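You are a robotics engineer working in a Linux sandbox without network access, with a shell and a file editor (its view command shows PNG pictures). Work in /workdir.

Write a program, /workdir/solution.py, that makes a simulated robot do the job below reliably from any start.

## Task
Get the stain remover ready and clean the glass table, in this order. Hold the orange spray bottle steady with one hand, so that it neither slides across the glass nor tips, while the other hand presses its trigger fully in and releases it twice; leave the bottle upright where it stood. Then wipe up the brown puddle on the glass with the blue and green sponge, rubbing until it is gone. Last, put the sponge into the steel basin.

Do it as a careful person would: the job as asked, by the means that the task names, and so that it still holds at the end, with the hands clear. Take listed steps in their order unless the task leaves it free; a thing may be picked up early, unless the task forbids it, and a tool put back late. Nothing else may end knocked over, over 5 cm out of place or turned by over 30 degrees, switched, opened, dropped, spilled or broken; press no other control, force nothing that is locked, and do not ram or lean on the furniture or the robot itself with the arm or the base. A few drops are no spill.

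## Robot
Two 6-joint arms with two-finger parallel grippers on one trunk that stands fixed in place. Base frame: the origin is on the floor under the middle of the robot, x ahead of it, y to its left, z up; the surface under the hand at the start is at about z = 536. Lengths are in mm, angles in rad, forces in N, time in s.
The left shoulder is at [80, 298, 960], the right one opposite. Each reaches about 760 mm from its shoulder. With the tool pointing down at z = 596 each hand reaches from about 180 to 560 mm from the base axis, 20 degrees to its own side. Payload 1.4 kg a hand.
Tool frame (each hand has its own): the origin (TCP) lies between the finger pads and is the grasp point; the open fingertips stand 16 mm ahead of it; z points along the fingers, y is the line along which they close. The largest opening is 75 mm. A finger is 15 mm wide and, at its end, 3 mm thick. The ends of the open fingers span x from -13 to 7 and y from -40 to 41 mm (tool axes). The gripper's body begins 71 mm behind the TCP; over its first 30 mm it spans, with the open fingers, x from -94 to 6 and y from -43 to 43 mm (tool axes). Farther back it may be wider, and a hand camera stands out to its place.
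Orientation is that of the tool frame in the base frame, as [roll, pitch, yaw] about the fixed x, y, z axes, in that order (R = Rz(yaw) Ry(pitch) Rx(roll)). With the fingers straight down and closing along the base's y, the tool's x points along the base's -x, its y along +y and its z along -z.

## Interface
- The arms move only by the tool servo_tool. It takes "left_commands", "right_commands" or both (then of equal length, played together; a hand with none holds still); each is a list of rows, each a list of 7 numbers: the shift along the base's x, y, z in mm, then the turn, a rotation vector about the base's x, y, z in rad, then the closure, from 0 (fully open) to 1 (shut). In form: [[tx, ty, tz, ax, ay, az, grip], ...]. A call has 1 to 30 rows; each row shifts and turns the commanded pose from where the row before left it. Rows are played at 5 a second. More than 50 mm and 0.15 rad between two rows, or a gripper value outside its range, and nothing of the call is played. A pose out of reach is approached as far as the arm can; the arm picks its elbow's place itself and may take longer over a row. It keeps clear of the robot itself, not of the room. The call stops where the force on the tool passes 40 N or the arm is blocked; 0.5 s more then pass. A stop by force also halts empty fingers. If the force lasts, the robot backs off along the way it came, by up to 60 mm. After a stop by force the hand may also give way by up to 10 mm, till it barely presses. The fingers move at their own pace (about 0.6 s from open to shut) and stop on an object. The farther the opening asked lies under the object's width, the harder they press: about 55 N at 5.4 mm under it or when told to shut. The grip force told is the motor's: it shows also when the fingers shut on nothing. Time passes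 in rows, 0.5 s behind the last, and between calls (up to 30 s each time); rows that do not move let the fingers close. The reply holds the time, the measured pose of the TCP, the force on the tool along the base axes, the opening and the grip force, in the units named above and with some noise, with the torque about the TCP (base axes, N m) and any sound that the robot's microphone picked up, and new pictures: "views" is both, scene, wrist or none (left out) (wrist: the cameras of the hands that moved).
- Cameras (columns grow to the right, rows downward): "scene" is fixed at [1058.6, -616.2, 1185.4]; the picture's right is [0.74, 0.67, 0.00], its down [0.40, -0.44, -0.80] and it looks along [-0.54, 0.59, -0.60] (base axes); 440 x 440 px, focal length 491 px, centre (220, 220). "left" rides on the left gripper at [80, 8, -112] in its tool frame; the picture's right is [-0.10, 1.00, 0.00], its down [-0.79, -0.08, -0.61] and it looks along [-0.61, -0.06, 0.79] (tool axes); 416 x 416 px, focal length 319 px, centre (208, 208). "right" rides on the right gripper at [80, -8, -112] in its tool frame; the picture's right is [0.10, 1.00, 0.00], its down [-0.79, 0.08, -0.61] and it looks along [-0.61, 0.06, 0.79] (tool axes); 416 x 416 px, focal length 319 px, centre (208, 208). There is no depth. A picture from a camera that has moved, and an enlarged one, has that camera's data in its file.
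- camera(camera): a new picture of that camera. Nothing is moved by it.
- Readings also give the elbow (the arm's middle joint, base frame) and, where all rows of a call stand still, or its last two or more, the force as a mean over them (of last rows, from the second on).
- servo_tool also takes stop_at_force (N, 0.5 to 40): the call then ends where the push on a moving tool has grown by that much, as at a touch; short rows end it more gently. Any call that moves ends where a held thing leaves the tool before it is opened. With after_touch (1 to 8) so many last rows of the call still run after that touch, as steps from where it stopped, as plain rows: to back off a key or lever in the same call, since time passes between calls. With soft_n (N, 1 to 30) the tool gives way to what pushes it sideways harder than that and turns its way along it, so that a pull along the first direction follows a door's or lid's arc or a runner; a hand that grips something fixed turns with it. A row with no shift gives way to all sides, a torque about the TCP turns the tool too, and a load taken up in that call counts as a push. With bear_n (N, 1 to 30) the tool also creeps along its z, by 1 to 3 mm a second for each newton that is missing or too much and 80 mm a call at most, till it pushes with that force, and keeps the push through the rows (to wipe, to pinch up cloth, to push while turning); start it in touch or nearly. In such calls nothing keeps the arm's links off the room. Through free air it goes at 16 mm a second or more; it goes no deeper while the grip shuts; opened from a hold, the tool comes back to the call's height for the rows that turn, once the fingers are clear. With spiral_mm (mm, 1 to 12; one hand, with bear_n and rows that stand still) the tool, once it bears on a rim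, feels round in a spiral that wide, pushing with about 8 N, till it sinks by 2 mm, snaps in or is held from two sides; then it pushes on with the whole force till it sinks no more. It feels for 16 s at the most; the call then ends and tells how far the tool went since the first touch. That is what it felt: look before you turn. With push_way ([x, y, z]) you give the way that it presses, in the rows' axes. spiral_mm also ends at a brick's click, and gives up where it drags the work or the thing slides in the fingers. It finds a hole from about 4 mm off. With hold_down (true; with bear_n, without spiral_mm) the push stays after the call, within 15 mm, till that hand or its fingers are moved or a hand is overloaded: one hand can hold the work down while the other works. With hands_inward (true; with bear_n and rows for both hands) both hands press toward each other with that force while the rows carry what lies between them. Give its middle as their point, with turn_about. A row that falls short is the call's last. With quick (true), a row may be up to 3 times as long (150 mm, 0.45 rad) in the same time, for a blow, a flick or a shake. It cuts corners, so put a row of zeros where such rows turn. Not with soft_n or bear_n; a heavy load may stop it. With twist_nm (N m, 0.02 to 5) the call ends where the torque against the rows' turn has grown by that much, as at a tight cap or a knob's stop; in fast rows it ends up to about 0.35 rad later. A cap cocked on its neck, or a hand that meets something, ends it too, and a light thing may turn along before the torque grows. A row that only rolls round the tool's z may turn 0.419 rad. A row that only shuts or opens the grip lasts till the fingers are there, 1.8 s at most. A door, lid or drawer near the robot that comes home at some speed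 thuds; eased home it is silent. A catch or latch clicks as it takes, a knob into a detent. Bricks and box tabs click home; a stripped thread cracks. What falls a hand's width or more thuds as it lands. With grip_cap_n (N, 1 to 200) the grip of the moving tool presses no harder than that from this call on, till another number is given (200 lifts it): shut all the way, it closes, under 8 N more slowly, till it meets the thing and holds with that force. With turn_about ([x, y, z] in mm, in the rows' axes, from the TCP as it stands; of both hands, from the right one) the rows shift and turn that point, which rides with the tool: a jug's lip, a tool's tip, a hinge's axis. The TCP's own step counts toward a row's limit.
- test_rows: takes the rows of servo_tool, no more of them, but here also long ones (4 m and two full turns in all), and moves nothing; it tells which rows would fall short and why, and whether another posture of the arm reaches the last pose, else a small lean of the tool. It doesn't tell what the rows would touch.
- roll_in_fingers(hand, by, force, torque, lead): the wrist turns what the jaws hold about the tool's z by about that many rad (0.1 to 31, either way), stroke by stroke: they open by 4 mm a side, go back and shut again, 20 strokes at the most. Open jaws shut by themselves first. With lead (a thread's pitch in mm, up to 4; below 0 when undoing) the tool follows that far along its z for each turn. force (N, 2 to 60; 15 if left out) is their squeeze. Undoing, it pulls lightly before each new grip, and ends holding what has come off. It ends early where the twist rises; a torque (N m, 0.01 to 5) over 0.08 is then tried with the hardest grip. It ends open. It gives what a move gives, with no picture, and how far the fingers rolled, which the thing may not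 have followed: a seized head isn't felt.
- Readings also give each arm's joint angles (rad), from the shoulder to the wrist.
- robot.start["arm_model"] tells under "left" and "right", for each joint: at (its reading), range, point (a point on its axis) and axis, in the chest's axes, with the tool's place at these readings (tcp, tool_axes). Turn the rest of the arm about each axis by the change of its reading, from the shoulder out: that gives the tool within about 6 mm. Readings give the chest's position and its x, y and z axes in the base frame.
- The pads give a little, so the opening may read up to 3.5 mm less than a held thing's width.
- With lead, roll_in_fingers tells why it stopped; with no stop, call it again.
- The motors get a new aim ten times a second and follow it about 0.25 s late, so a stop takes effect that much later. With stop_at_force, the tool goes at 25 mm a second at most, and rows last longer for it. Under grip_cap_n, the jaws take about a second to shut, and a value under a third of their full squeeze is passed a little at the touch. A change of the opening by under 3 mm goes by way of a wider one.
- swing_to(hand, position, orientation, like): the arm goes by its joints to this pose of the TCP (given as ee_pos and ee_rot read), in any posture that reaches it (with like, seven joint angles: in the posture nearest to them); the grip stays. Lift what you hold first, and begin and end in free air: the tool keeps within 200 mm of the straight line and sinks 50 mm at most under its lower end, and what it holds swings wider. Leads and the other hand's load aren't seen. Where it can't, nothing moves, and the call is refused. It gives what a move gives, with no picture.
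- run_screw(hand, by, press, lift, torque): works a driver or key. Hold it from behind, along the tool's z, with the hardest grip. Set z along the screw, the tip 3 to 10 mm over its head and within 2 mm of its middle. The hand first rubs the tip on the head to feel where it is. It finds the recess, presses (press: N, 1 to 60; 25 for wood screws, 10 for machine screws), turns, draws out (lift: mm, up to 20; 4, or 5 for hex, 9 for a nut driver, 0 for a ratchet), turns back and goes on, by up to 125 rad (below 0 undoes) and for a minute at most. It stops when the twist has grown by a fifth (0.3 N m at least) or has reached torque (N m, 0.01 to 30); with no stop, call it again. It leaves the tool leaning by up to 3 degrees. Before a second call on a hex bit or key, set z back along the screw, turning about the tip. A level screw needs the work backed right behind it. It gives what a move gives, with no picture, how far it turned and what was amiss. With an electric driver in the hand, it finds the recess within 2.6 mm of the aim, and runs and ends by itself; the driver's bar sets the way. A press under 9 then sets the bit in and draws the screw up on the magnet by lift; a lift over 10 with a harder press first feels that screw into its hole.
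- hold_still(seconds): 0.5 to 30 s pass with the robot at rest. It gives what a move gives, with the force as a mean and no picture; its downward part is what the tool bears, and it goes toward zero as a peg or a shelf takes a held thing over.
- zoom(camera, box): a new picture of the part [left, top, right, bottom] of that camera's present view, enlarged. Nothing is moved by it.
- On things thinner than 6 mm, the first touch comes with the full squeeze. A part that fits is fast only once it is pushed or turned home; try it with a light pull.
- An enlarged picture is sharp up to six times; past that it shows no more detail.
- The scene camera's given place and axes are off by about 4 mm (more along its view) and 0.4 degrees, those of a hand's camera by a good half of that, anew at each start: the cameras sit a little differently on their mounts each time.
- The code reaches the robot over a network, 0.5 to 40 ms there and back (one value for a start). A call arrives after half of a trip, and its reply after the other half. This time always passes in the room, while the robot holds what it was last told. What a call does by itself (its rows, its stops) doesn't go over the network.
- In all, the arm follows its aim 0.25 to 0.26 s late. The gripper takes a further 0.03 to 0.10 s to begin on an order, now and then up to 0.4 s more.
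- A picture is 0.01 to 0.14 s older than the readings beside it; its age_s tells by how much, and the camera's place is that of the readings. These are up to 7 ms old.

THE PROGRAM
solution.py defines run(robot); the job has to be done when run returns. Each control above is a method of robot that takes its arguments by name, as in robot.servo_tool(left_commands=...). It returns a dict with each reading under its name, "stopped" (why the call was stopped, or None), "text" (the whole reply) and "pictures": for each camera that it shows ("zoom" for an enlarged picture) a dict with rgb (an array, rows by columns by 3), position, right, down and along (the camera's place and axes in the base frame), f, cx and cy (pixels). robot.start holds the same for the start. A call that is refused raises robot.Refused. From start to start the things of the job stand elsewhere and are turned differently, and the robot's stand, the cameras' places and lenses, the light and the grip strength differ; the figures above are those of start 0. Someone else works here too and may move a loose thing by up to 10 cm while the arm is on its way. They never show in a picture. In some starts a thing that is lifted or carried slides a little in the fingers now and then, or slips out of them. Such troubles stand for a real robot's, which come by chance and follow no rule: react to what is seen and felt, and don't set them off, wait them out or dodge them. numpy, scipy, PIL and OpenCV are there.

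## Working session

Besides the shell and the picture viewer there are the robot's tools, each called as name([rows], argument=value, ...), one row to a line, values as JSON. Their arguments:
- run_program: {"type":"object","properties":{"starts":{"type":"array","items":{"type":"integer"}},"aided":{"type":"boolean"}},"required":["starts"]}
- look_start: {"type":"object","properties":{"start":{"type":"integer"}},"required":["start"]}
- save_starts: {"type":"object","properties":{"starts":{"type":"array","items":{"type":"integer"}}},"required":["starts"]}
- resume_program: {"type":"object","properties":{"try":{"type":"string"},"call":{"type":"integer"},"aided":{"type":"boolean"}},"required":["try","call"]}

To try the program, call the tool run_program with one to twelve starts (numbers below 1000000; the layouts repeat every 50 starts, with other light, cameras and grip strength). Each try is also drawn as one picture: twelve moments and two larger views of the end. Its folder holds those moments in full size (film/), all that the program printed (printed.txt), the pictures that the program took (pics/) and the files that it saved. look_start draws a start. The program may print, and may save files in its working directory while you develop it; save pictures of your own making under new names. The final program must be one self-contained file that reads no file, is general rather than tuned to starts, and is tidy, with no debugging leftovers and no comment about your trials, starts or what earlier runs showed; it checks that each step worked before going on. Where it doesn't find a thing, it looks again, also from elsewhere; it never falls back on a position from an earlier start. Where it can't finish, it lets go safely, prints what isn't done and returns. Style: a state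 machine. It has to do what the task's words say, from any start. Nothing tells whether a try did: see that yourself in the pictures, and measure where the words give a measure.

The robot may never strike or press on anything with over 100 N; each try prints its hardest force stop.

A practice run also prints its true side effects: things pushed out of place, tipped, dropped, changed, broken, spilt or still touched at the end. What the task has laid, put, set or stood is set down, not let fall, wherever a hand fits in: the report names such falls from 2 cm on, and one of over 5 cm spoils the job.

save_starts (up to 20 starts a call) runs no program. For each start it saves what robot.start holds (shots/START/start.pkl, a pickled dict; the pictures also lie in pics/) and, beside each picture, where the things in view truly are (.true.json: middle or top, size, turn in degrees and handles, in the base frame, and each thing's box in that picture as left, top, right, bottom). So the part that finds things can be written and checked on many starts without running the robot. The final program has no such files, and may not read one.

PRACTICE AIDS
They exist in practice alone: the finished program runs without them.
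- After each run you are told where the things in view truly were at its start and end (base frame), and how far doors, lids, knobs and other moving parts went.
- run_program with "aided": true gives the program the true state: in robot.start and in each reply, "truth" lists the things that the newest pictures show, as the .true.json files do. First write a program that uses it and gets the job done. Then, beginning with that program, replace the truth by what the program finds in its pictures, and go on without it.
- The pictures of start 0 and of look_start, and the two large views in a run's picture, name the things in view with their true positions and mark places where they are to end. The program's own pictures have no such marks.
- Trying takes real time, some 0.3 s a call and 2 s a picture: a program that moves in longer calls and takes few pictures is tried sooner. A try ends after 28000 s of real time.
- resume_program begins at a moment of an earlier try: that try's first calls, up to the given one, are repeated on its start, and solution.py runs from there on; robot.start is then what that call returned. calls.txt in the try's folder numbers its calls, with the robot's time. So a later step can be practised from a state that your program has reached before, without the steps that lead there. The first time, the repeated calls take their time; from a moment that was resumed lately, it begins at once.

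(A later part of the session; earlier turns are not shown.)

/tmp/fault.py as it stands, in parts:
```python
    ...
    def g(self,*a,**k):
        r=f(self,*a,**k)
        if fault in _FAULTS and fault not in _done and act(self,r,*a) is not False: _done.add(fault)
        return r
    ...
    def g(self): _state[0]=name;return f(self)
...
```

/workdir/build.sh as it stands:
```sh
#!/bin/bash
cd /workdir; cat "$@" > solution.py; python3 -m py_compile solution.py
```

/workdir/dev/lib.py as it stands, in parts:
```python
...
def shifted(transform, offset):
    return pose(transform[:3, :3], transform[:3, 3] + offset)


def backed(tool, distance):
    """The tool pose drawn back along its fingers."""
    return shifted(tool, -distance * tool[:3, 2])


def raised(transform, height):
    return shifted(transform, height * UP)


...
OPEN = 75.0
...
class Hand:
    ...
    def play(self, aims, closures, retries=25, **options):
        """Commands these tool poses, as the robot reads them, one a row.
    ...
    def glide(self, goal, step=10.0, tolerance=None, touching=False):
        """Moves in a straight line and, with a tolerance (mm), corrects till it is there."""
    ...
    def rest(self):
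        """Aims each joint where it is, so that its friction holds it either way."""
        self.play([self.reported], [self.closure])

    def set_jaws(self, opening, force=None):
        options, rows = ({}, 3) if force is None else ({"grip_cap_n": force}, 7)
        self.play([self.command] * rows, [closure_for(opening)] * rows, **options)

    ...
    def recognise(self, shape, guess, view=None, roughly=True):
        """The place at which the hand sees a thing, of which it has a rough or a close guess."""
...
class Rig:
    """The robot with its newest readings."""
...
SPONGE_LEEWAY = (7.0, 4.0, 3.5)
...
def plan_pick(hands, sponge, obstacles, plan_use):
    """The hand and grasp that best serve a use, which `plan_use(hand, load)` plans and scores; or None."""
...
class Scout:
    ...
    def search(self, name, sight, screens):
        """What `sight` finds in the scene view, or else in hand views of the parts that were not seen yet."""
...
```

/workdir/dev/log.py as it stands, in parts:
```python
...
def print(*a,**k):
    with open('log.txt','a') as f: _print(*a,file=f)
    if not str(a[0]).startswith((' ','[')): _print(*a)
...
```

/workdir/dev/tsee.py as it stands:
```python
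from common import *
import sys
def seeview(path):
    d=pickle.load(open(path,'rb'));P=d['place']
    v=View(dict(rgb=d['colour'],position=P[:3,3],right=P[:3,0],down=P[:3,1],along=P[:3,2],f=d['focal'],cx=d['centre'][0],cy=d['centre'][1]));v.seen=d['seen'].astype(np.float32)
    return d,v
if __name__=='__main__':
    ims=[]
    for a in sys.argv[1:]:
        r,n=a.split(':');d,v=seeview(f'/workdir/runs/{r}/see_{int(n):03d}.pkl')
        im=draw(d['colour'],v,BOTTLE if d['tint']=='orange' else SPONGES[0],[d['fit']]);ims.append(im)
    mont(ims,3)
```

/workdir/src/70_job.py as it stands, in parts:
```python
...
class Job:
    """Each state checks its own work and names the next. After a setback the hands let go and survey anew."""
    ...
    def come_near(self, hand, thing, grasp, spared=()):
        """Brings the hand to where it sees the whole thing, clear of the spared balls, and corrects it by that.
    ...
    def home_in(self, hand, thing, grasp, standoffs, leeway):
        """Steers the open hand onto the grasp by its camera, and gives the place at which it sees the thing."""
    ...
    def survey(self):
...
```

```bash
cd /workdir; for s in 59 60; do echo == $s; awk '/find_puddle/{exit} {print}' runs/052_start$s/log.txt | cut -c1-220; done
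```

```text
== 59
[0] t=0 survey
     [6] fit orange 224 scene [613.4  46.6] 0.83
     [7] rim [ 480. -298.] 0.66
     [8] rim [ 478. -298.] 0.58
     [10] fit blue-green 32 scene [497.2 255.2] 0.96
     [10] fit blue-green 62 scene [511.6 241.8] 0.67
    bottle [613.4  46.6] err[11.7  0.8] -0d basin [ 478. -298.] err[11.  4.] 0d sponge [497.2 255.2] err[15.2  0.2] 0d B[597.0, 39.0, 648.0] 55.0 0
[10] t=4 aim
     [15] fit orange 224 scene [613.4  46.7] 0.86
     [16] see left orange [0.25, 0.81] c0.64 d[-24.6  -8.5  25.8] r[-3.3 -2.8 -1.5] rel[ 21.9 -98.9  97.4] sh[0. 0. 0.] tw[0. 0. 0.]
     [20] fit orange 224 scene [613.4  46.6] 0.89
     [21] see right orange [0.81, 0.87] c0.88 d[-15.1  -4.6 -12.2] r[-1.8  3.6  1.7] rel[122.8   3.3 240.1] sh[0. 0. 0.] tw[0. 0. 0.]
FAULT belief shifted by [-30.9 -14.1   0. ]
[25] t=33 take_hold
     home right [  8.8   0.  212.8] z [-0.77, -0.0, -0.64]  room0.56 gap62
     [28] see right orange [0.18, 0.91] c0.86 d[31.9  8.6 -4.6] r[-0.2 -0.  -2.5] rel[ 78.9 -18.7 250.7] sh[6.1 3.7 5. ] tw[ 1.8 -3.6 -1.7]
     [30] see right orange [0.93] c0.89 d[-0.2  4.5  0.2] r[0.  0.  0.5] rel[ 43.    3.  238.1] sh[6.1 3.7 5. ] tw[ 1.8 -3.6 -1.7]
     [34] see right orange [0.92] c0.85 d[1.7 2.9 0.8] r[ 0.4 -0.6  0.3] rel[ 11.2   0.5 212.4] sh[6.1 3.7 5. ] tw[ 1.8 -3.6 -1.7]
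     miss [ 1.9 -0.5 -1.6] [-0.2  0.7 -0.1]
    bottle [582.6  32.5] err[-19.2 -13.3] 1d basin [ 478. -298.] err[11.  4.] 0d sponge [497.2 255.2] err[15.2  0.2] 0d B[597.0, 39.0, 648.0] 55.0 0 holder right 23.7 50.1
[36] t=44 reach_trigger
     [37] see left orange [0.23, 0.82] c0.65 d[29.1 15.6 -0.2] r[-1.1 -1.4  2.4] rel[  43.2 -120.1  100.6] sh[ 20.8   9.3 -19. ] tw[3.3 2.8 1.5]
     home left [ 10.2   0.7 139.9] z [-0.46, 0.87, -0.14] (-1,  8, 28,-10) m 6.8 room0.17 gap13
     [41] see left orange [0.96, 0.96] c0.94 d[-5.9  3.   3. ] r[ 0.2  0.7 -1.6] rel[ 35.1 -38.7 144.6] sh[ -8.3  -0.  -15.2] tw[ 4.5  4.1 -0.9]
     [43] see left orange [0.97] c0.93 d[1.5 3.  0.2] r[0.1 0.1 0. ] rel[ 32.  -33.  145.8] sh[ -8.3  -0.  -15.2] tw[ 4.5  4.1 -0.9]
     [47] see left orange [0.97] c0.94 d[-1.  -0.8  0.7] r[ 0.1  0.4 -0.1] rel[ 20.8 -18.5 142.2] sh[ -8.3  -0.  -15.2] tw[ 4.5  4.1 -0.9]
     [49] see left orange [0.95] c0.93 d[2.1 0.9 1.1] r[0.1 0.3 0.3] rel[ 11.8  -0.7 139.2] sh[ -8.3  -0.  -15.2] tw[ 4.5  4.1 -0.9]
     [55] see left orange [0.96] c0.93 d[0.8 0.3 1. ] r[ 0.  -0.   0.2] rel[ 10.4  -0.1 137.6] sh[ -8.3  -0.  -15.2] tw[ 4.5  4.1 -0.9]
     [61] see left orange [0.95] c0.93 d[0.6 0.4 0.4] r[-0.  -0.   0.1] rel[ 10.3  -0.3 137.4] sh[ -8.3  -0.  -15.2] tw[ 4.5  4.1 -0.9]
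     [67] see left orange [0.96] c0.93 d[ 0.1 -0.3  0.4] r[0.  0.  0.1] rel[ 10.6  -0.3 137.4] sh[ -8.3  -0.  -15.2] tw[ 4.5  4.1 -0.9]
     [75] see left orange [0.95] c0.93 d[-0.1 -0.7  0.2] r[-0.1 -0.1  0. ] rel[ 10.5  -0.6 137.1] sh[ -8.3  -0.  -15.2] tw[ 4.5  4.1 -0.9]
     miss [ 3.  -0.2 -0.9] [ 0.5  0.5 -0.4]
    B[597.0, 39.0, 648.0] 55.0 0
[75] t=70 pump
     trigger 41.1 50.4 58.4 47.1 20.0 [597.0, 39.0, 649.0]
     trigger 74.8 0.0 58.4 47.1 -0.0 [600.0, 36.0, 649.0]
     [81] see left orange [0.93] c0.93 d[ 2.6 -1.9 -1.3] r[-0.7 -0.2 -0.4] rel[ 13.5  -3.5 138.3] sh[ -8.3  -0.  -15.2] tw[ 4.5  4.1 -0.9]
    B[600.0, 36.0, 649.0] 54.0 1
[81] t=76 pump
     trigger 36.5 50.0 58.4 47.1 20.0 [600.0, 36.0, 649.0]
     trigger 74.6 0.0 58.4 47.1 -0.0 [604.0, 33.0, 649.0]
    B[604.0, 33.0, 649.0] 54.0 1
[86] t=83 release
     [93] see right orange [0.97, 0.96] c0.93 d[  7.9 -12.7  -0.7] r[-0.6  0.5 -1.5] rel[ 45.6  -5.7 249.8] sh[-26.3 -12.4   8.8] tw[ 1.6 -3.   0. ]
    bottle [582.6  32.5] err[-27.4  -5.1] 3d basin [ 478. -298.] err[11.  4.] 0d sponge [497.2 255.2] err[15.2  0.2] 0d B[605.0, 31.0, 648.0] 53.0 0
[98] t=103 survey
     [100] fit orange 224 scene [621.6  38.2] 0.84
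     [101] rim [ 480. -298.] 0.66
     [102] rim [ 478. -298.] 0.58
     [104] fit blue-green 32 scene [497.2 255.1] 0.97
     [104] fit blue-green 62 scene [511.6 241.8] 0.66
    bottle [621.6  38.2] err[11.6  0.6] 0d basin [ 478. -298.] err[11.  4.] 0d sponge [497.2 255.1] err[15.2  0.1] -0d B[605.0, 31.0, 648.0] 53.0 0
== 60
[0] t=0 survey
     [6] fit orange 224 scene [ 74.3 421.3] 0.62
     [7] fit orange 224 scene [442.2  26.5] 0.85
     [8] rim [ 608. -246.] 0.66
     [9] rim [ 608. -246.] 0.64
     [11] fit blue-green 32 scene [554.4 196.1] 0.98
     [11] fit blue-green 62 scene [578.2 188.4] 0.48
    bottle [442.2  26.5] err[-10.6  -1. ] 1d basin [ 608. -246.] err[-11.  -3.] 0d sponge [554.4 196.1] err[-5.6 -0.9] -0d B[459.0, 33.0, 648.0] -138.0 0
[11] t=5 aim
     [15] fit orange 224 scene [442.1  26.4] 0.85
     [16] see left orange [0.75, 0.75] c0.74 d[12.5 -6.9 -7.3] r[ 0.7 -0.2  0.2] rel[ 53.  120.4 126.1] sh[0. 0. 0.] tw[0. 0. 0.]
     [20] fit orange 224 scene [442.2  26.4] 0.85
     [21] see right orange [0.83, 0.83] c0.85 d[ 4.9 13.5 10. ] r[2.9 0.1 1.6] rel[-139.2   -2.3  231.6] sh[0. 0. 0.] tw[0. 0. 0.]
FAULT belief shifted by [-29.9   5.9   0. ]
[25] t=29 take_hold
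     home right [ -9.8   0.  211.5] z [0.77, 0.0, -0.64]  room0.92 gap91
     [28] see right orange [0.1, 0.74] c0.77 d[ 24.8 -10.8   6. ] r[ 0.1 -2.7 -5.5] rel[-67.1  14.6 241.9] sh[-7.7 -6.7 -5.1] tw[-2.9 -0.1 -1.6]
     [31] see right orange [0.76] c0.77 d[ 2.7 -2.9  0.1] r[-0.6  0.6 -0.2] rel[-43.2   3.  236.4] sh[-7.7 -6.7 -5.1] tw[-2.9 -0.1 -1.6]
     [35] see right orange [0.76] c0.83 d[ 0.8  0.2 -2.3] r[-0.3  0.6  0.2] rel[-10.6   0.4 214.2] sh[-7.7 -6.7 -5.1] tw[-2.9 -0.1 -1.6]
     [37] see right orange [0.85] c0.83 d[ 0.5  0.5 -0.4] r[0.  0.2 0.3] rel[-10.2   0.1 212.1] sh[-7.7 -6.7 -5.1] tw[-2.9 -0.1 -1.6]
     miss [-0.2  0.1 -0.7] [ 0.2 -0.4 -0.4]
    bottle [412.3  32.3] err[-39.4   4.1] 7d basin [ 608. -246.] err[-11.  -3.] 0d sponge [554.4 196.1] err[-5.6 -0.9] -0d B[459.0, 32.0, 649.0] -153.0 1 holder right 24.1 49.9
[39] t=43 reach_trigger
     [40] see left orange [0.18, 0.73] c0.73 d[29.3  1.6 -2.9] r[-0.6  0.1  5. ] rel[ 19.6 141.  129.4] sh[-12.2   6.8   6. ] tw[-0.7  0.2 -0.2]
     home left [ 10.2  -0.7 139.9] z [-0.46, -0.87, -0.14] (-1,  8, 28,-10) m 6.8 room0.16 gap19
     [44] see left orange [0.85, 0.84] c0.90 d[ 7.5 -2.5  7.3] r[-0.9 -0.4 -0.8] rel[ 32.9  53.  141. ] sh[-30.5  11.3   9.9] tw[-0.1  0.1 -5.2]
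     [47] see left orange [0.88] c0.91 d[2.  1.  1.4] r[ 0.2 -0.  -0. ] rel[ 26.5  34.9 143.4] sh[-30.5  11.3   9.9] tw[-0.1  0.1 -5.2]
     [49] see left orange [0.91] c0.92 d[-0.   0.  -0.6] r[-0.1  0.1  0.2] rel[ 19.8  18.2 143.5] sh[-30.5  11.3   9.9] tw[-0.1  0.1 -5.2]
     [51] see left orange [0.9] c0.92 d[1.5 0.5 0.3] r[0.5 0.1 0.1] rel[  8.8  -0.5 139.5] sh[-30.5  11.3   9.9] tw[-0.1  0.1 -5.2]
     miss [ 0.6 -1.2  0.6] [-0.4 -0.4 -0.3]
    B[459.0, 32.0, 649.0] -153.0 1
[51] t=51 pump
     trigger 44.2 44.0 58.4 47.1 20.0 [458.0, 33.0, 649.0]
     trigger 74.4 0.0 58.4 47.1 -0.0 [459.0, 32.0, 649.0]
     [57] see left orange [0.9] c0.92 d[ 0.4 -0.6  0.4] r[ 0.4 -0.5  0.2] rel[ 11.3   2.  137.4] sh[-30.5  11.3   9.9] tw[-0.1  0.1 -5.2]
    B[459.0, 32.0, 649.0] -153.0 1
[57] t=58 pump
     trigger 41.8 50.0 58.4 47.1 20.0 [460.0, 33.0, 649.0]
     trigger 74.5 0.0 58.4 47.1 -0.0 [460.0, 32.0, 649.0]
    B[460.0, 32.0, 649.0] -152.0 1
[62] t=64 release
     [69] see right orange [0.9, 0.91] c0.94 d[-2.6  8.2 -1.6] r[-0.8  1.6  0.3] rel[-57.1  -7.  248.6] sh[-34.8   4.5  -8.3] tw[-2.2  1.1  3.7]
    bottle [412.3  32.3] err[-41.4   3.2] 6d basin [ 608. -246.] err[-11.  -3.] 0d sponge [554.4 196.1] err[-5.6 -0.9] -0d B[461.0, 33.0, 648.0] -152.0 0
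```

```bash
cd /workdir; awk '$1>=48 && $1<=80' runs/052_start59/moves.txt | cut -c1-260; cd dev; python3 tsee.py 052_start60:21 052_start60:28 052_start60:31 052_start60:35 052_start60:37 052_start59:75
```

```text
48 left 3 sum [22.8 -3.5 -1.8] [-0.   0.3 -0.3] from [556.3  35.  690.5] pos [579.8, 29.5, 695.5] rot [2.159, 1.438, 2.026] q [0.618, 1.436, 0.0, 1.607, -1.389, 2.059, -0.072] F [-4.0, 2.2, 6.2] 74.8 0.1 
50 left 1 sum [ 8.  -2.6 16.2] [-1.2 -0.8  0.7] from [579.   31.5 688.8] pos [581.4, 31.1, 693.8] rot [2.236, 1.428, 2.108] q [0.614, 1.433, 0.0, 1.602, -1.363, 2.061, -0.066] F [-2.0, 1.5, 1.9] 74.8 0.0 
51 left 1 sum [-3.  -2.7 -1.2] [ 0.5  0.1 -0.6] from [586.9  29.2 704.3] pos [580.9, 29.2, 694.0] rot [2.224, 1.426, 2.092] q [0.618, 1.431, 0.0, 1.602, -1.363, 2.061, -0.068] F [-0.4, -0.2, -2.4] 74.8 0.1 
52 left 1 sum [ 0.2  4.2 -1.7] [0.4 0.3 0.3] from [583.5  26.3 702.6] pos [581.8, 31.0, 694.6] rot [2.226, 1.425, 2.098] q [0.614, 1.429, 0.0, 1.602, -1.361, 2.059, -0.068] F [0.3, -1.3, -1.9] 74.8 0.0 
53 left 1 sum [ 0.2 -4.2  2.9] [-0.3 -0.5 -0.3] from [583.8  30.8 700.8] pos [581.1, 28.4, 695.1] rot [2.218, 1.426, 2.088] q [0.618, 1.429, 0.0, 1.602, -1.361, 2.061, -0.07] F [1.0, -1.4, -1.1] 74.8 0.0 
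54 left 1 sum [ 0.5  5.  -1.4] [0.2 0.2 0.6] from [583.5  26.  703.4] pos [582.0, 30.6, 694.9] rot [2.218, 1.426, 2.091] q [0.614, 1.429, 0.0, 1.602, -1.361, 2.061, -0.07] F [1.5, -2.3, -3.0] 74.8 0.1 
56 left 1 sum [ 1.8 -3.3  3.6] [-0.2 -0.3 -0.2] from [584.1  31.1 701.7] pos [581.5, 29.3, 695.0] rot [2.227, 1.424, 2.099] q [0.618, 1.428, 0.0, 1.602, -1.356, 2.063, -0.068] F [0.2, 0.8, -2.6] 74.8 0.1 
57 left 1 sum [0.9 1.7 0.4] [-0.1 -0.1  0.3] from [585.7  28.  704.7] pos [582.3, 30.7, 695.3] rot [2.225, 1.424, 2.098] q [0.614, 1.428, 0.0, 1.602, -1.356, 2.063, -0.07] F [-0.5, -1.9, -4.6] 74.8 0.0 
58 left 1 sum [-0.8 -0.6  0. ] [ 0.  -0.   0.1] from [586.6  29.9 704.8] pos [582.0, 30.6, 695.0] rot [2.218, 1.422, 2.093] q [0.616, 1.428, 0.0, 1.602, -1.358, 2.065, -0.07] F [-0.3, 0.3, -1.4] 74.8 0.1 
59 left 1 sum [-0.1 -1.9  0.7] [-0.6 -0.  -0.2] from [585.6  29.4 704.3] pos [581.9, 29.8, 695.4] rot [2.224, 1.424, 2.096] q [0.616, 1.428, 0.0, 1.602, -1.356, 2.063, -0.07] F [0.8, 0.0, -4.5] 74.8 0.0 
60 left 1 sum [1.  1.9 0.2] [ 0.4 -0.1  0. ] from [585.4  27.7 704.7] pos [582.5, 31.2, 695.0] rot [2.225, 1.422, 2.098] q [0.614, 1.428, 0.0, 1.602, -1.356, 2.061, -0.07] F [-2.4, 0.7, -2.4] 74.8 0.1 
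62 left 1 sum [-0.1 -0.7  1. ] [-0.6 -0.   0.3] from [586.4  30.  704.5] pos [582.4, 30.8, 695.2] rot [2.238, 1.426, 2.112] q [0.614, 1.428, 0.0, 1.602, -1.356, 2.063, -0.066] F [-2.4, -0.2, -2.4] 74.8 0.0 
63 left 1 sum [-0.3 -0.9 -0.1] [ 0.3 -0.  -0.4] from [586.1  29.3 704.9] pos [582.2, 30.2, 695.2] rot [2.234, 1.424, 2.107] q [0.614, 1.428, 0.0, 1.602, -1.358, 2.061, -0.068] F [-0.6, 0.5, -3.0] 74.8 0.0 
64 left 1 sum [1.1 1.6 0.6] [ 0.  -0.1  0.2] from [585.7  28.5 704.3] pos [582.6, 30.6, 695.4] rot [2.234, 1.426, 2.107] q [0.614, 1.428, 0.0, 1.602, -1.358, 2.061, -0.068] F [-0.3, -1.4, -3.3] 74.8 0.0 
65 left 1 sum [-0.6 -0.8  0.4] [-0.1 -0.1  0.1] from [586.7  30.1 704.6] pos [582.3, 30.3, 695.4] rot [2.234, 1.424, 2.109] q [0.614, 1.428, 0.0, 1.602, -1.356, 2.063, -0.066] F [-0.8, 0.0, -3.0] 74.8 0.1 
66 left 1 sum [0.9 1.  0.4] [-0.  -0.1 -0. ] from [586.   29.4 704.6] pos [582.5, 30.7, 695.4] rot [2.234, 1.424, 2.109] q [0.614, 1.426, 0.0, 1.602, -1.356, 2.061, -0.068] F [0.5, 0.0, -2.9] 74.8 0.1 
68 left 1 sum [-0.4 -1.1  1.3] [-0.  -0.1  0.2] from [586.8  30.3 704.7] pos [582.4, 30.3, 695.6] rot [2.234, 1.424, 2.109] q [0.614, 1.426, 0.0, 1.602, -1.356, 2.063, -0.066] F [0.8, -0.6, -4.7] 74.8 0.1 
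69 left 1 sum [-0.3 -0.3 -0.2] [-0. -0. -0.] from [586.2  29.2 705.4] pos [582.4, 30.3, 695.5] rot [2.234, 1.424, 2.109] q [0.614, 1.426, 0.0, 1.602, -1.356, 2.063, -0.066] F [0.8, 0.0, -4.9] 74.8 0.0 
70 left 1 sum [0.2 0.  0.5] [-0.1 -0.1  0.1] from [585.8  28.8 704.8] pos [582.1, 30.1, 695.3] rot [2.231, 1.424, 2.105] q [0.616, 1.428, 0.0, 1.602, -1.356, 2.063, -0.068] F [-0.8, 0.3, -2.9] 74.8 0.0 
71 left 1 sum [ 0.8  2.2 -0.7] [0.2 0.2 0.3] from [585.8  28.8 704.9] pos [582.4, 31.1, 694.8] rot [2.239, 1.423, 2.117] q [0.614, 1.426, 0.0, 1.602, -1.354, 2.065, -0.066] F [-1.4, 1.3, -1.3] 74.8 0.0 
72 left 1 sum [-0.2 -2.6  1.7] [-0.3 -0.3 -0.4] from [586.4  31.  703.7] pos [582.2, 30.6, 695.1] rot [2.236, 1.422, 2.112] q [0.614, 1.426, 0.0, 1.602, -1.354, 2.065, -0.068] F [-2.0, 0.8, -3.3] 74.8 0.0 
73 left 1 sum [-0.3 -0.4  0.2] [ 0.  -0.  -0.1] from [586.1  28.5 704.9] pos [582.2, 30.3, 695.3] rot [2.236, 1.422, 2.11] q [0.616, 1.426, 0.0, 1.602, -1.354, 2.065, -0.068] F [-1.1, -0.1, -4.3] 74.8 0.0 
74 left 1 sum [0.1 0.9 0.3] [ 0.  -0.1  0.3] from [585.6  28.2 704.7] pos [582.2, 30.3, 695.4] rot [2.236, 1.422, 2.11] q [0.616, 1.426, 0.0, 1.602, -1.353, 2.065, -0.068] F [-0.1, -1.0, -4.0] 74.8 0.1 
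76 left 3 sum [0. 0. 0.] [0. 0. 0.] from [585.6  28.9 704.7] pos [580.8, 29.2, 694.0] rot [2.237, 1.414, 2.11] q [0.62, 1.426, 0.0, 1.602, -1.346, 2.066, -0.072] F [-1.0, -0.6, -4.2] 63.9 0.8 
77 left 7 sum [0.7 6.7 0.2] [-0.6  0.1  0. ] from [585.6  28.9 704.7] pos [582.7, 38.8, 693.5] rot [2.222, 1.405, 2.114] q [0.606, 1.422, 0.0, 1.613, -1.349, 2.073, -0.077] F [2.0, -4.6, -0.7] 41.1 50.4 
79 left 10 sum [ -5.3  -7.  -12.6] [ 0.8  0.8 -0.1] from [586.3  35.6 704.9] pos [580.7, 27.4, 695.4] rot [2.208, 1.422, 2.086] q [0.625, 1.428, 0.0, 1.597, -1.354, 2.075, -0.07] F [-2.6, 3.1, 2.0] 74.8 0.0 
```

View /workdir/a.png

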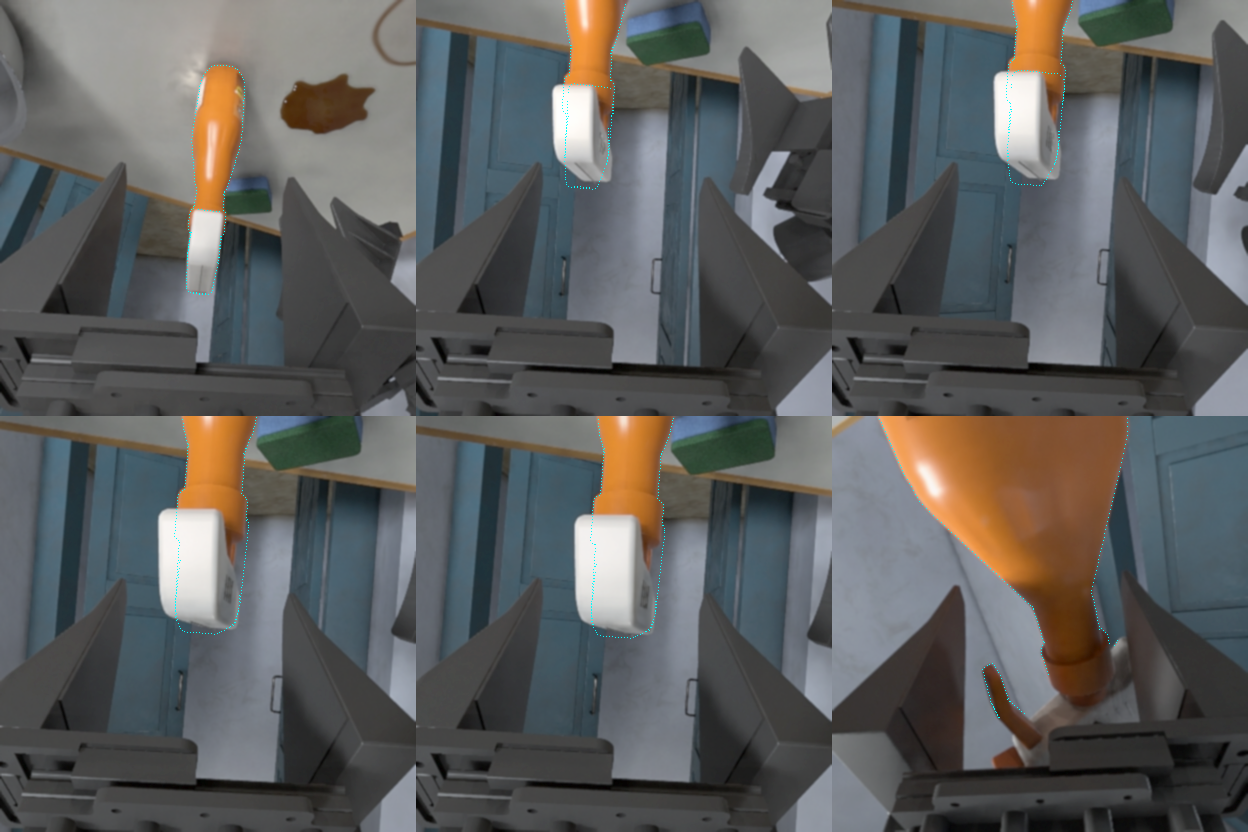

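```bash
cd /workdir; python3 - <<'EOF'
import glob,re,collections
R=[]
for f in sorted(glob.glob('runs/04[1-59]_*/log.txt')+glob.glob('runs/05[02]_*/log.txt')):
    t=open(f).read()
    for seg in re.split(r'\] t=\d+ pick',t)[1:]:
        m=re.search(r'home (\w+) \[([^\]]*)\] z \[([^\]]*)\]',seg)
        if not m: continue
        k=re.search(r'miss \[([^\]]*)\] \[([^\]]*)\]',seg);g=re.search(r'\n +(left|right) ([\d.]+) ([\d.]+) shift',seg)
        R.append((len(re.findall('! call \d+ .*left the tool',seg)),f[5:-8],m[1],m[2],m[3],k and k[1],k and k[2],g and (g[2],g[3])))
for r in sorted(R,reverse=True)[:22]: print(*r)
C=collections.defaultdict(list)
for r in R:
    z=[float(x) for x in r[4].split(',')];C[(abs(z[0]),abs(z[1]))].append(r[0])
for k in sorted(C): print(k,len(C[k]),[x for x in C[k] if x])
EOF
sed -n 1,60p dev/exp_close.py | cut -c1-200
```

```text
def run(robot):
    import pickle
    out=[]
    for w in (64,61,58,55,52,49,46,40,30):
        r=robot.servo_tool(right_commands=[[0,0,0,0,0,0,closure_for(w)]]*4,grip_cap_n=45 if w>30 else 200)
        p=robot.camera(camera='right');T={t['name']:t for t in p['truth']}
        print(w,r['right_opening'],r['right_grip_force'],r['right_contact_force'],r['left_contact_force'],T.get('small spray bottle trigger',{}).get('now'),T.get('small spray bottle',{}).get('centre')
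    p=robot.camera(camera='left')
    c=Camera(robot.camera(camera='scene')['pictures']['scene']);m=c.project(np.array([447,-28,715.]))
    robot.zoom(camera='scene',box=[m[0]-40,m[1]-40,m[0]+40,m[1]+40])<stdin>:9: SyntaxWarning: invalid escape sequence '\d'
Traceback (most recent call last):
  File "<stdin>", line 10, in <module>
TypeError: '<' not supported between instances of 'NoneType' and 'str'
```

```bash
cd /workdir; cat > dev/chatter.py <<'EOF'
import glob,re,collections,sys
R=[]
for f in sorted(x for p in sys.argv[1:] for x in glob.glob(f'/workdir/runs/{p}_*/log.txt')):
    t=open(f).read()
    for seg in re.split(r'\] t=\d+ pick',t)[1:]:
        m=re.search(r'home (\w+) \[([^\]]*)\] z \[([^\]]*)\]',seg)
        if not m: continue
        k=re.search(r'miss \[([^\]]*)\] \[([^\]]*)\]',seg);g=re.search(r'\n +(left|right) ([\d.]+) ([\d.]+) shift',seg)
        R.append((len(re.findall(r'! call \d+ .*left the tool',seg)),f[14:-8],m[1],m[2],m[3],k and k[1],k and k[2],g and (g[2],g[3])))
for r in sorted(R,key=lambda r:-r[0])[:18]:
    if r[0]: print(*r)
C=collections.defaultdict(list)
for r in R:
    z=[float(x) for x in r[4].split(',')];C[(abs(z[0]),abs(z[1]))].append(r[0])
for k in sorted(C): print(k,len(C[k]),[x for x in C[k] if x])
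EOF
python3 dev/chatter.py '04[1-59]' '05[02]'; cat dev/exp_grip.py | cut -c1-220
```

```text
16 052_start62 left  4.8  0.  22.  -0.17, 0.0, -0.98 -1.   0.8 -0.2  0.3  0.4 -0.3 ('38.1', '8.1')
15 045_start101 left  5.5  0.  22.4 -0.34, 0.0, -0.94 -1.  -0.7  0.2  0.2 -0.1 -0.5 ('34.4', '9.9')
15 052_start62 right -4.8  0.  22.  0.17, 0.0, -0.98 -0.3  0.3 -0.2 0.2 0.2 0.4 ('36.2', '8.3')
12 049_start117 right -26.3   0.   21.8 0.64, 0.0, -0.77 -1.2 -0.1 -0.3 -0.1  0.1 -0.1 ('35.1', '8.5')
11 052_start59 left -4.  0. 21. 0.0, 0.0, -1.0 -1.9 -0.5 -0.3  0.1 -0.  -0.1 ('38.4', '7.2')
8 049_start119 right  9.   0.  22.4 0.5, 0.0, -0.87 -1.7  0.   0.2  0.  -0.   0.5 ('40.9', '5.9')
7 045_start111 left  3.1  0.  21.6 0.17, 0.0, -0.98 -0.5 -0.9 -0.9  0.  -0.5  0.1 ('37.4', '9.9')
6 045_start110 left  6.   0.  22.4 -0.5, 0.0, -0.87  2.  -0.9  0.6 -0.1  0.4 -0.4 ('37.9', '8.3')
5 045_start102 left -5.5  0.  22.4 0.34, 0.0, -0.94 -0.2  0.4  0.  0.  0.1 0.1 ('38.1', '8.0')
4 049_start119 left  4.8  0.  22.  -0.17, 0.0, -0.98 -1.1  0.4 -1.4  0.3  0.  -0.1 ('37.0', '8.8')
4 052_start59 left  4.  0. 21. 0.0, 0.0, -1.0 -2.2 -0.8 -1.2  0.  -0.2 -0.  ('38.7', '9.3')
3 042_start21 left -6.3  0.3 31.5 0.64, -0.2, -0.74 -1.7  0.3 -0.3  0.3  0.2 -0.2 ('40.8', '5.0')
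3 049_start122 left -4.  0. 21. 0.0, 0.0, -1.0 -1.6  0.  -0.6 -0.1  0.   0.  ('37.7', '9.2')
3 049_start122 right -4.  0. 21. 0.0, 0.0, -1.0 -0.7 -0.   0.3 -0.   0.3  0.3 ('38.3', '9.3')
3 052_start59 right  4.  0. 21. 0.0, 0.0, -1.0 -1.3  0.8  0.5 0.1 0.  0.4 ('38.4', '9.2')
2 045_start101 right  4.8  0.  22.  -0.17, 0.0, -0.98 -1.7 -0.4 -0.1  0.7  0.1 -0.  ('38.1', '8.5')
2 045_start105 left  4.8  0.  22.  -0.17, 0.0, -0.98 -1.5  1.3 -0.2  0.4  0.  -0.1 ('37.6', '9.1')
2 052_start59 right -5.5  0.  22.4 0.34, 0.0, -0.94 -1.8 -1.  -1.1 -0.   0.3 -0.  ('37.0', '7.7')
(0.0, 0.0) 45 [1, 1, 3, 3, 11, 4, 3]
(0.17, 0.0) 20 [2, 2, 1, 7, 4, 2, 16, 15]
(0.34, 0.0) 28 [15, 5, 2]
(0.34, 0.13) 1 []
(0.5, 0.0) 14 [6, 8]
(0.64, 0.0) 5 [12]
(0.64, 0.11) 2 []
(0.64, 0.2) 3 [3]
import numpy as np
def run(robot):
    def mv(w,n=1,dz=0,**k):
        r=robot.servo_tool(left_commands=[[0,0,dz,0,0,0,1-w/75]]*n,**k)
        return (r['stopped'].split('(')[0][11:] if r['stopped'] else '',r['left_opening'],r['left_grip_force'])
    def series(n=6):
        return [(r['left_opening'],r['left_grip_force']) for r in (robot.hold_still(seconds=0.5) for k in range(n))]
    for w,cap in ((37,200),(37,200),(37,200),(37,14),(37,14),(37,14),(45,200),(37,10),(37,10)):
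        print('==',w,cap,mv(w,7,grip_cap_n=cap));print('   still',series());print('   again',[mv(w,2) for k in range(3)])
        mv(75,4)
    for rep in range(3):
        r=robot.servo_tool(left_commands=[[0,0,0,0,0,0,1-w/75] for w in (66,61,56,51,46,41,37,37,37)],grip_cap_n=200)
        print('== steps',r['stopped'],r['left_opening'],r['left_grip_force']);print('   still',series(4));mv(75,4)
```

```bash
cd /workdir; f=$(grep -l "== steps" runs/*/printed.txt); echo $f; cat $f | cut -c1-200; grep -l "still \[" runs/*/printed.txt; grep -h "sum \[0. 0. 0.\]" runs/04[59]_*/moves.txt runs/05[02]_*/moves.txt | awk '$3==7' | sed 's/.*F \[[^]]*\]//' | awk '$1>30' | cut -c1-32 | sort -k2 -n | awk '{printf "%s %s %s | ", $1,$2,($3?"STOP":"")} END{print ""}'
```

```text
runs/038_start26/printed.txt
== 37 200 ('row 2 ', 41.3, 7.4)
   still [(40.6, 8.7), (37.6, 9.1), (37.6, 10.1), (37.6, 9.8), (37.6, 9.4), (37.6, 9.7)]
   again [('', 37.6, 9.8), ('', 37.6, 9.8), ('', 37.6, 9.4)]
== 37 200 ('row 3 ', 38.7, 9.0)
   still [(37.3, 8.8), (37.3, 9.4), (37.3, 9.1), (37.3, 9.2), (37.3, 9.2), (37.3, 8.9)]
   again [('', 37.3, 9.0), ('', 37.3, 10.0), ('', 37.3, 9.0)]
== 37 200 ('row 2 ', 41.3, 6.7)
   still [(40.9, 7.3), (41.2, 6.7), (34.7, 10.0), (34.6, 9.7), (34.5, 10.0), (40.3, 8.6)]
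   again [('', 36.9, 8.5), ('', 37.1, 6.2), ('', 38.3, 8.0)]
== 37 14 ('', 37.2, 7.3)
   still [(37.2, 7.2), (37.2, 7.7), (37.2, 7.5), (37.2, 7.8), (37.2, 7.6), (37.2, 7.9)]
   again [('', 37.2, 7.4), ('', 37.2, 7.4), ('', 37.2, 7.2)]
== 37 14 ('row 2 ', 40.6, 8.7)
   still [(37.9, 6.9), (37.9, 7.4), (37.9, 6.8), (37.9, 7.7), (37.9, 7.1), (37.9, 6.7)]
   again [('', 37.9, 6.7), ('', 37.9, 6.6), ('', 37.9, 7.1)]
== 37 14 ('row 2 ', 40.2, 9.5)
   still [(37.2, 6.6), (37.2, 6.8), (37.2, 6.5), (37.2, 6.7), (37.2, 6.2), (37.2, 6.6)]
   again [('', 37.2, 6.9), ('', 37.2, 7.2), ('', 37.2, 7.0)]
== 45 200 ('row 7 ', 46.2, 4.3)
   still [(45.5, 4.7), (45.5, 4.9), (45.5, 3.9), (45.5, 5.0), (45.5, 4.0), (45.5, 4.9)]
   again [('', 45.5, 4.2), ('', 45.5, 4.8), ('', 45.5, 3.6)]
== 37 10 ('row 3 ', 40.3, 5.5)
   still [(40.9, 4.8), (36.9, 5.8), (36.9, 5.5), (36.9, 5.2), (36.9, 4.9), (36.9, 5.7)]
   again [('', 36.9, 5.5), ('row 2 ', 36.9, 5.9), ('', 36.9, 5.2)]
== 37 10 ('row 2 ', 40.2, 3.9)
   still [(37.3, 3.5), (37.3, 4.0), (37.3, 3.8), (37.3, 4.0), (37.3, 4.0), (37.3, 3.7)]
   again [('', 37.3, 4.0), ('', 37.3, 4.0), ('', 37.3, 3.9)]
== steps stopped in row 6 (left hand): the held thing left the tool; the commanded pose is now the measured one 41.5 3.2
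   still [(41.6, 3.0), (41.4, 2.2), (41.4, 3.7), (41.4, 2.6)]
== steps stopped in row 8 (left hand): the held thing left the tool; the commanded pose is now the measured one 39.7 3.7
   still [(40.1, 2.7), (40.2, 2.4), (35.4, 3.0), (40.3, 2.4)]
== steps None 36.9 0.0
   still [(36.9, 0.1), (36.9, 0.1), (36.9, 0.0), (36.9, 0.1)]
runs/038_start26/printed.txt
37.5 2.5  | 37.7 4.6  | 38.2 6.2  | 38.5 6.5  | 40.4 6.7 STOP | 38.4 7.0  | 40.8 7.0 STOP | 40.9 7.2 STOP | 41.2 7.2 STOP | 41.2 7.2 STOP | 38.4 7.4  | 41.7 7.5 STOP | 37.8 7.6  | 38.2 7.6  | 40.7 7.7 STOP | 41.2 7.7 STOP | 38.7 7.8  | 41.3 7.8 STOP | 38.4 7.9  | 38.3 8.0  | 38.6 8.0 STOP | 38.5 8.1  | 38.0 8.2  | 38.2 8.2  | 38.3 8.2  | 38.4 8.2  | 38.5 8.2  | 37.9 8.3  | 38.3 8.3  | 38.6 8.4  | 38.6 8.4  | 38.3 8.5  | 38.4 8.5  | 38.2 8.6  | 38.4 8.6  | 38.4 8.6  | 38.4 8.6 STOP | 39.2 8.6 STOP | 37.6 8.7  | 38.3 8.7  | 38.3 8.7  | 38.4 8.7  | 38.5 8.7  | 38.7 8.7  | 39.0 8.7 STOP | 38.5 8.8  | 38.6 8.8  | 37.4 8.9  | 37.4 8.9  | 38.4 8.9  | 40.7 8.9 STOP | 38.1 9.0  | 38.5 9.0  | 38.6 9.0  | 38.8 9.0  | 38.2 9.1  | 38.8 9.1  | 39.2 9.1 STOP | 38.8 9.2  | 36.8 9.3 STOP | 37.1 9.3  | 37.5 9.3  | 38.6 9.3  | 39.2 9.3 STOP | 39.2 9.3 STOP | 38.7 9.4  | 38.5 9.5 STOP | 38.7 9.5  | 38.4 9.6  | 38.7 9.6  | 38.6 9.7  | 38.6 9.7  | 38.7 9.7  | 38.7 9.7  | 38.6 9.8  | 38.4 9.9  | 38.5 9.9  | 38.6 9.9  | 39.6 9.9  | 37.6 10.0  | 37.5 10.1  | 38.2 10.1  | 38.4 10.1  | 38.6 10.1  | 38.5 10.2  | 38.6 10.2  | 38.6 10.2  | 39.0 10.2  | 38.9 10.3  | 38.4 10.4  | 38.8 10.4  | 39.0 10.4  | 38.8 10.6  | 38.8 10.6  | 38.6 10.8  | 38.6 10.8  | 
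```

```bash
cd /workdir; grep -E "Setback|t=[0-9]+ (pick|wipe|stow|hand_over)" runs/052_start62/log.txt | tr '\n' ';'; echo; for r in 052_start62 049_start117 052_start59; do echo $r; awk '{n=$1; o=""; for(i=1;i<=NF;i++) if($i=="F"){o=$(i+4)" "$(i+5); s=($(i+6)=="stopped")?"S":""}; split(o,a," "); if(a[1]>25 && a[1]<46 && a[2]<20) printf "%s:%s/%s%s ", n, a[1],a[2], s} END{print ""}' runs/$r/moves.txt; done; sed -n 100,135p runs/052_start62/calls.txt | cut -c1-150
```

```text
Setback while taking hold of the bottle: the thing has been moved;[121] t=142 pick;Setback while picking up the sponge: the sponge is not in the left hand;[166] t=186 pick;[194] t=219 wipe;Setback while wiping: the held thing left the tool (faked);[236] t=270 pick;[256] t=291 wipe;[280] t=329 hand_over;[298] t=363 pick;[328] t=398 stow;Setback while putting the sponge into the basin: the held thing left the tool (faked);[355] t=422 pick;[375] t=447 stow;
052_start62
139:37.5/2.5 140:34.6/2.0 149:37.1/1.5 151:37.1/1.4 153:37.1/1.9 154:37.1/2.2 155:37.1/2.0 191:40.8/7.0S 192:38.0/16.3S 193:37.4/8.6 194:37.4/8.3 200:37.4/8.6 201:37.4/8.8 202:37.7/10.1 203:37.5/9.0 204:37.5/9.4 207:36.9/0.1 219:36.9/0.1 253:40.7/7.7S 254:36.4/9.4S 255:38.5/9.0 256:38.1/8.1 261:38.1/8.4 262:38.1/8.3 263:38.9/9.7S 264:37.5/10.5 265:41.3/6.9S 266:40.9/7.0S 267:40.5/8.8S 268:41.6/6.5S 269:40.9/8.2S 270:39.0/16.1S 271:41.5/6.3S 272:37.0/16.2S 273:41.5/7.7S 274:37.2/8.7 275:37.2/9.4 276:39.1/8.1S 277:41.6/7.2S 278:40.7/8.8S 279:35.5/9.4S 280:41.1/6.6 282:37.3/8.6 284:37.3/8.2 285:37.6/9.0 286:37.6/9.1 312:37.4/8.9 313:38.0/8.8S 314:40.6/7.0S 315:40.9/7.6S 316:40.3/6.0S 317:41.4/6.5S 318:40.7/6.6S 319:40.5/10.6S 320:37.1/15.5S 321:40.8/7.5S 322:39.8/10.4S 323:41.2/6.2S 324:40.7/6.3S 325:37.1/14.9S 326:41.2/6.1S 327:34.5/9.6S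 328:36.2/8.3 330:35.2/8.8 332:36.9/0.0 344:36.9/0.1 374:37.1/9.3 375:37.3/9.0 377:37.3/8.6 382:37.3/8.8 383:37.3/8.5 384:37.3/8.7 
049_start117
93:37.5/9.3 94:37.4/8.7 99:37.4/8.9 100:37.6/9.3 101:38.0/10.0 102:38.2/9.4 103:38.2/9.8 104:38.2/9.6 105:38.2/10.3 106:37.6/8.9 108:37.6/8.9 109:37.5/9.1 110:37.6/9.6 111:37.6/9.8 144:40.4/6.7S 145:41.3/5.8S 146:40.7/6.2S 147:39.3/13.3S 148:41.5/6.7S 149:37.3/8.0 150:38.6/7.0S 151:40.8/5.9S 152:40.8/7.2S 153:39.9/9.8S 154:41.1/5.8S 155:41.5/5.5S 156:35.1/7.8S 157:35.1/8.5 159:36.2/7.8 160:35.4/8.4 164:35.8/8.4 165:35.5/7.7 166:41.1/6.3 
052_start59
149:41.3/7.8S 150:41.8/7.9S 151:41.5/7.7S 152:37.3/10.2S 153:36.1/9.9 154:38.4/7.2 159:41.8/7.5S 160:41.2/7.3S 161:41.6/7.5S 162:39.7/14.1S 163:41.2/7.1S 164:41.6/6.9S 165:35.9/9.9S 166:38.9/9.3 167:37.6/9.0 168:38.1/10.4 169:37.9/10.2 170:37.9/9.5 173:36.9/0.1 185:36.9/0.2 211:38.5/9.5S 212:38.5/9.5 213:38.7/9.3 218:38.7/9.2 219:38.7/9.6 220:38.6/10.1 221:38.6/10.0S 222:36.0/11.4 223:38.7/9.5S 224:38.7/9.0S 225:38.7/10.2 226:38.5/9.1 228:38.5/8.8 230:38.5/8.7 231:38.6/9.6 232:38.6/9.5 263:39.2/8.6S 264:39.4/9.2S 265:38.5/9.1S 266:38.5/10.5 267:38.4/9.2 269:38.4/8.9 271:37.5/0.0 283:37.5/0.0 308:38.6/8.0S 309:37.4/8.5 310:37.0/7.7 312:39.2/7.4S 313:37.9/8.0 318:37.9/8.0 319:37.6/7.6 320:37.6/8.0 
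100 111.3 s camera
101 114.1 s servo_tool
102 114.1 s camera
103 114.8 s servo_tool
104 116.0 s servo_tool
105 117.8 s servo_tool
106 118.5 s servo_tool
107 120.1 s servo_tool
108 121.8 s servo_tool
109 121.9 s camera
110 122.2 s test_rows
111 128.3 s servo_tool
112 128.5 s test_rows
113 135.0 s servo_tool
114 136.2 s servo_tool
115 136.3 s camera
116 136.4 s zoom
117 137.9 s test_rows
118 140.0 s servo_tool
119 140.1 s camera
120 140.4 s test_rows
121 142.5 s servo_tool
122 148.6 s test_rows
123 152.8 s servo_tool
124 152.8 s camera
125 152.9 s zoom
126 153.3 s camera
127 153.5 s test_rows
128 154.7 s servo_tool
129 154.7 s test_rows
130 155.8 s servo_tool
131 155.9 s camera
132 157.5 s servo_tool
133 157.5 s camera
134 159.2 s servo_tool
135 159.9 s servo_tool
```

```bash
cd /workdir; cat > dev/exp_grip2.py <<'EOF'

def run(robot):
    job=Job(robot);job.presses=2;job.survey();job.stains=np.zeros((0,3))
    sponge,obstacles=job.scout.sponge,job.scout.obstacles(but=job.scout.sponge)
    hand,grasp,_=plan_pick([job.rig.left],sponge,obstacles,lambda h,l:[0])
    job.come_near(hand,sponge,grasp)
    seen=job.home_in(hand,sponge,grasp,(35,),SPONGE_LEEWAY);hand.rest()
    stops=[];old=Rig.call
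    def call(self,c,**a):
        r=old(self,c,**a)
        if r.get('stopped'): stops.append(1)
        return r
    Rig.call=call
    for rep in range(3):
        for name,w,c1,c2 in STRATS:
            stops.clear();F=[];at=hand.tool
            try:
                hand.set_jaws(w,force=c1);hand.load=grasp.load;F.append((hand.opening,hand.squeeze))
                if c2: hand.play([hand.command],[hand.closure],grip_cap_n=c2)
                n0=len(stops)
                for goal in (raised(at,45),shifted(at,(-40,0,45)),raised(at,45),raised(at,-8),raised(at,0)):
                    hand.glide(goal,touching=goal[2,3]<at[2,3]+1);F.append((hand.opening,hand.squeeze))
            except Setback as e: print('X',e)
            print('GRIP',name,n0,len(stops)-n0,' '.join('%.0f/%.1f'%f for f in F))
            hand.load=None;hand.set_jaws(OPEN)
            hand.glide(backed(seen@grasp.tool,30),8)
            seen=hand.recognise(sponge.shape,seen);hand.glide(backed(seen@grasp.tool,30),8,tolerance=1.5);hand.glide(seen@grasp.tool,8,tolerance=1.5);hand.rest()
STRATS=[('A',37.1,200,None),('B',37.1,200,14),('C',37.1,18,None),('D',43,200,None),('E',31,200,None)]
EOF
./build.sh src/[0-9]* dev/exp_grip2.py
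```

```text
(no output)
```

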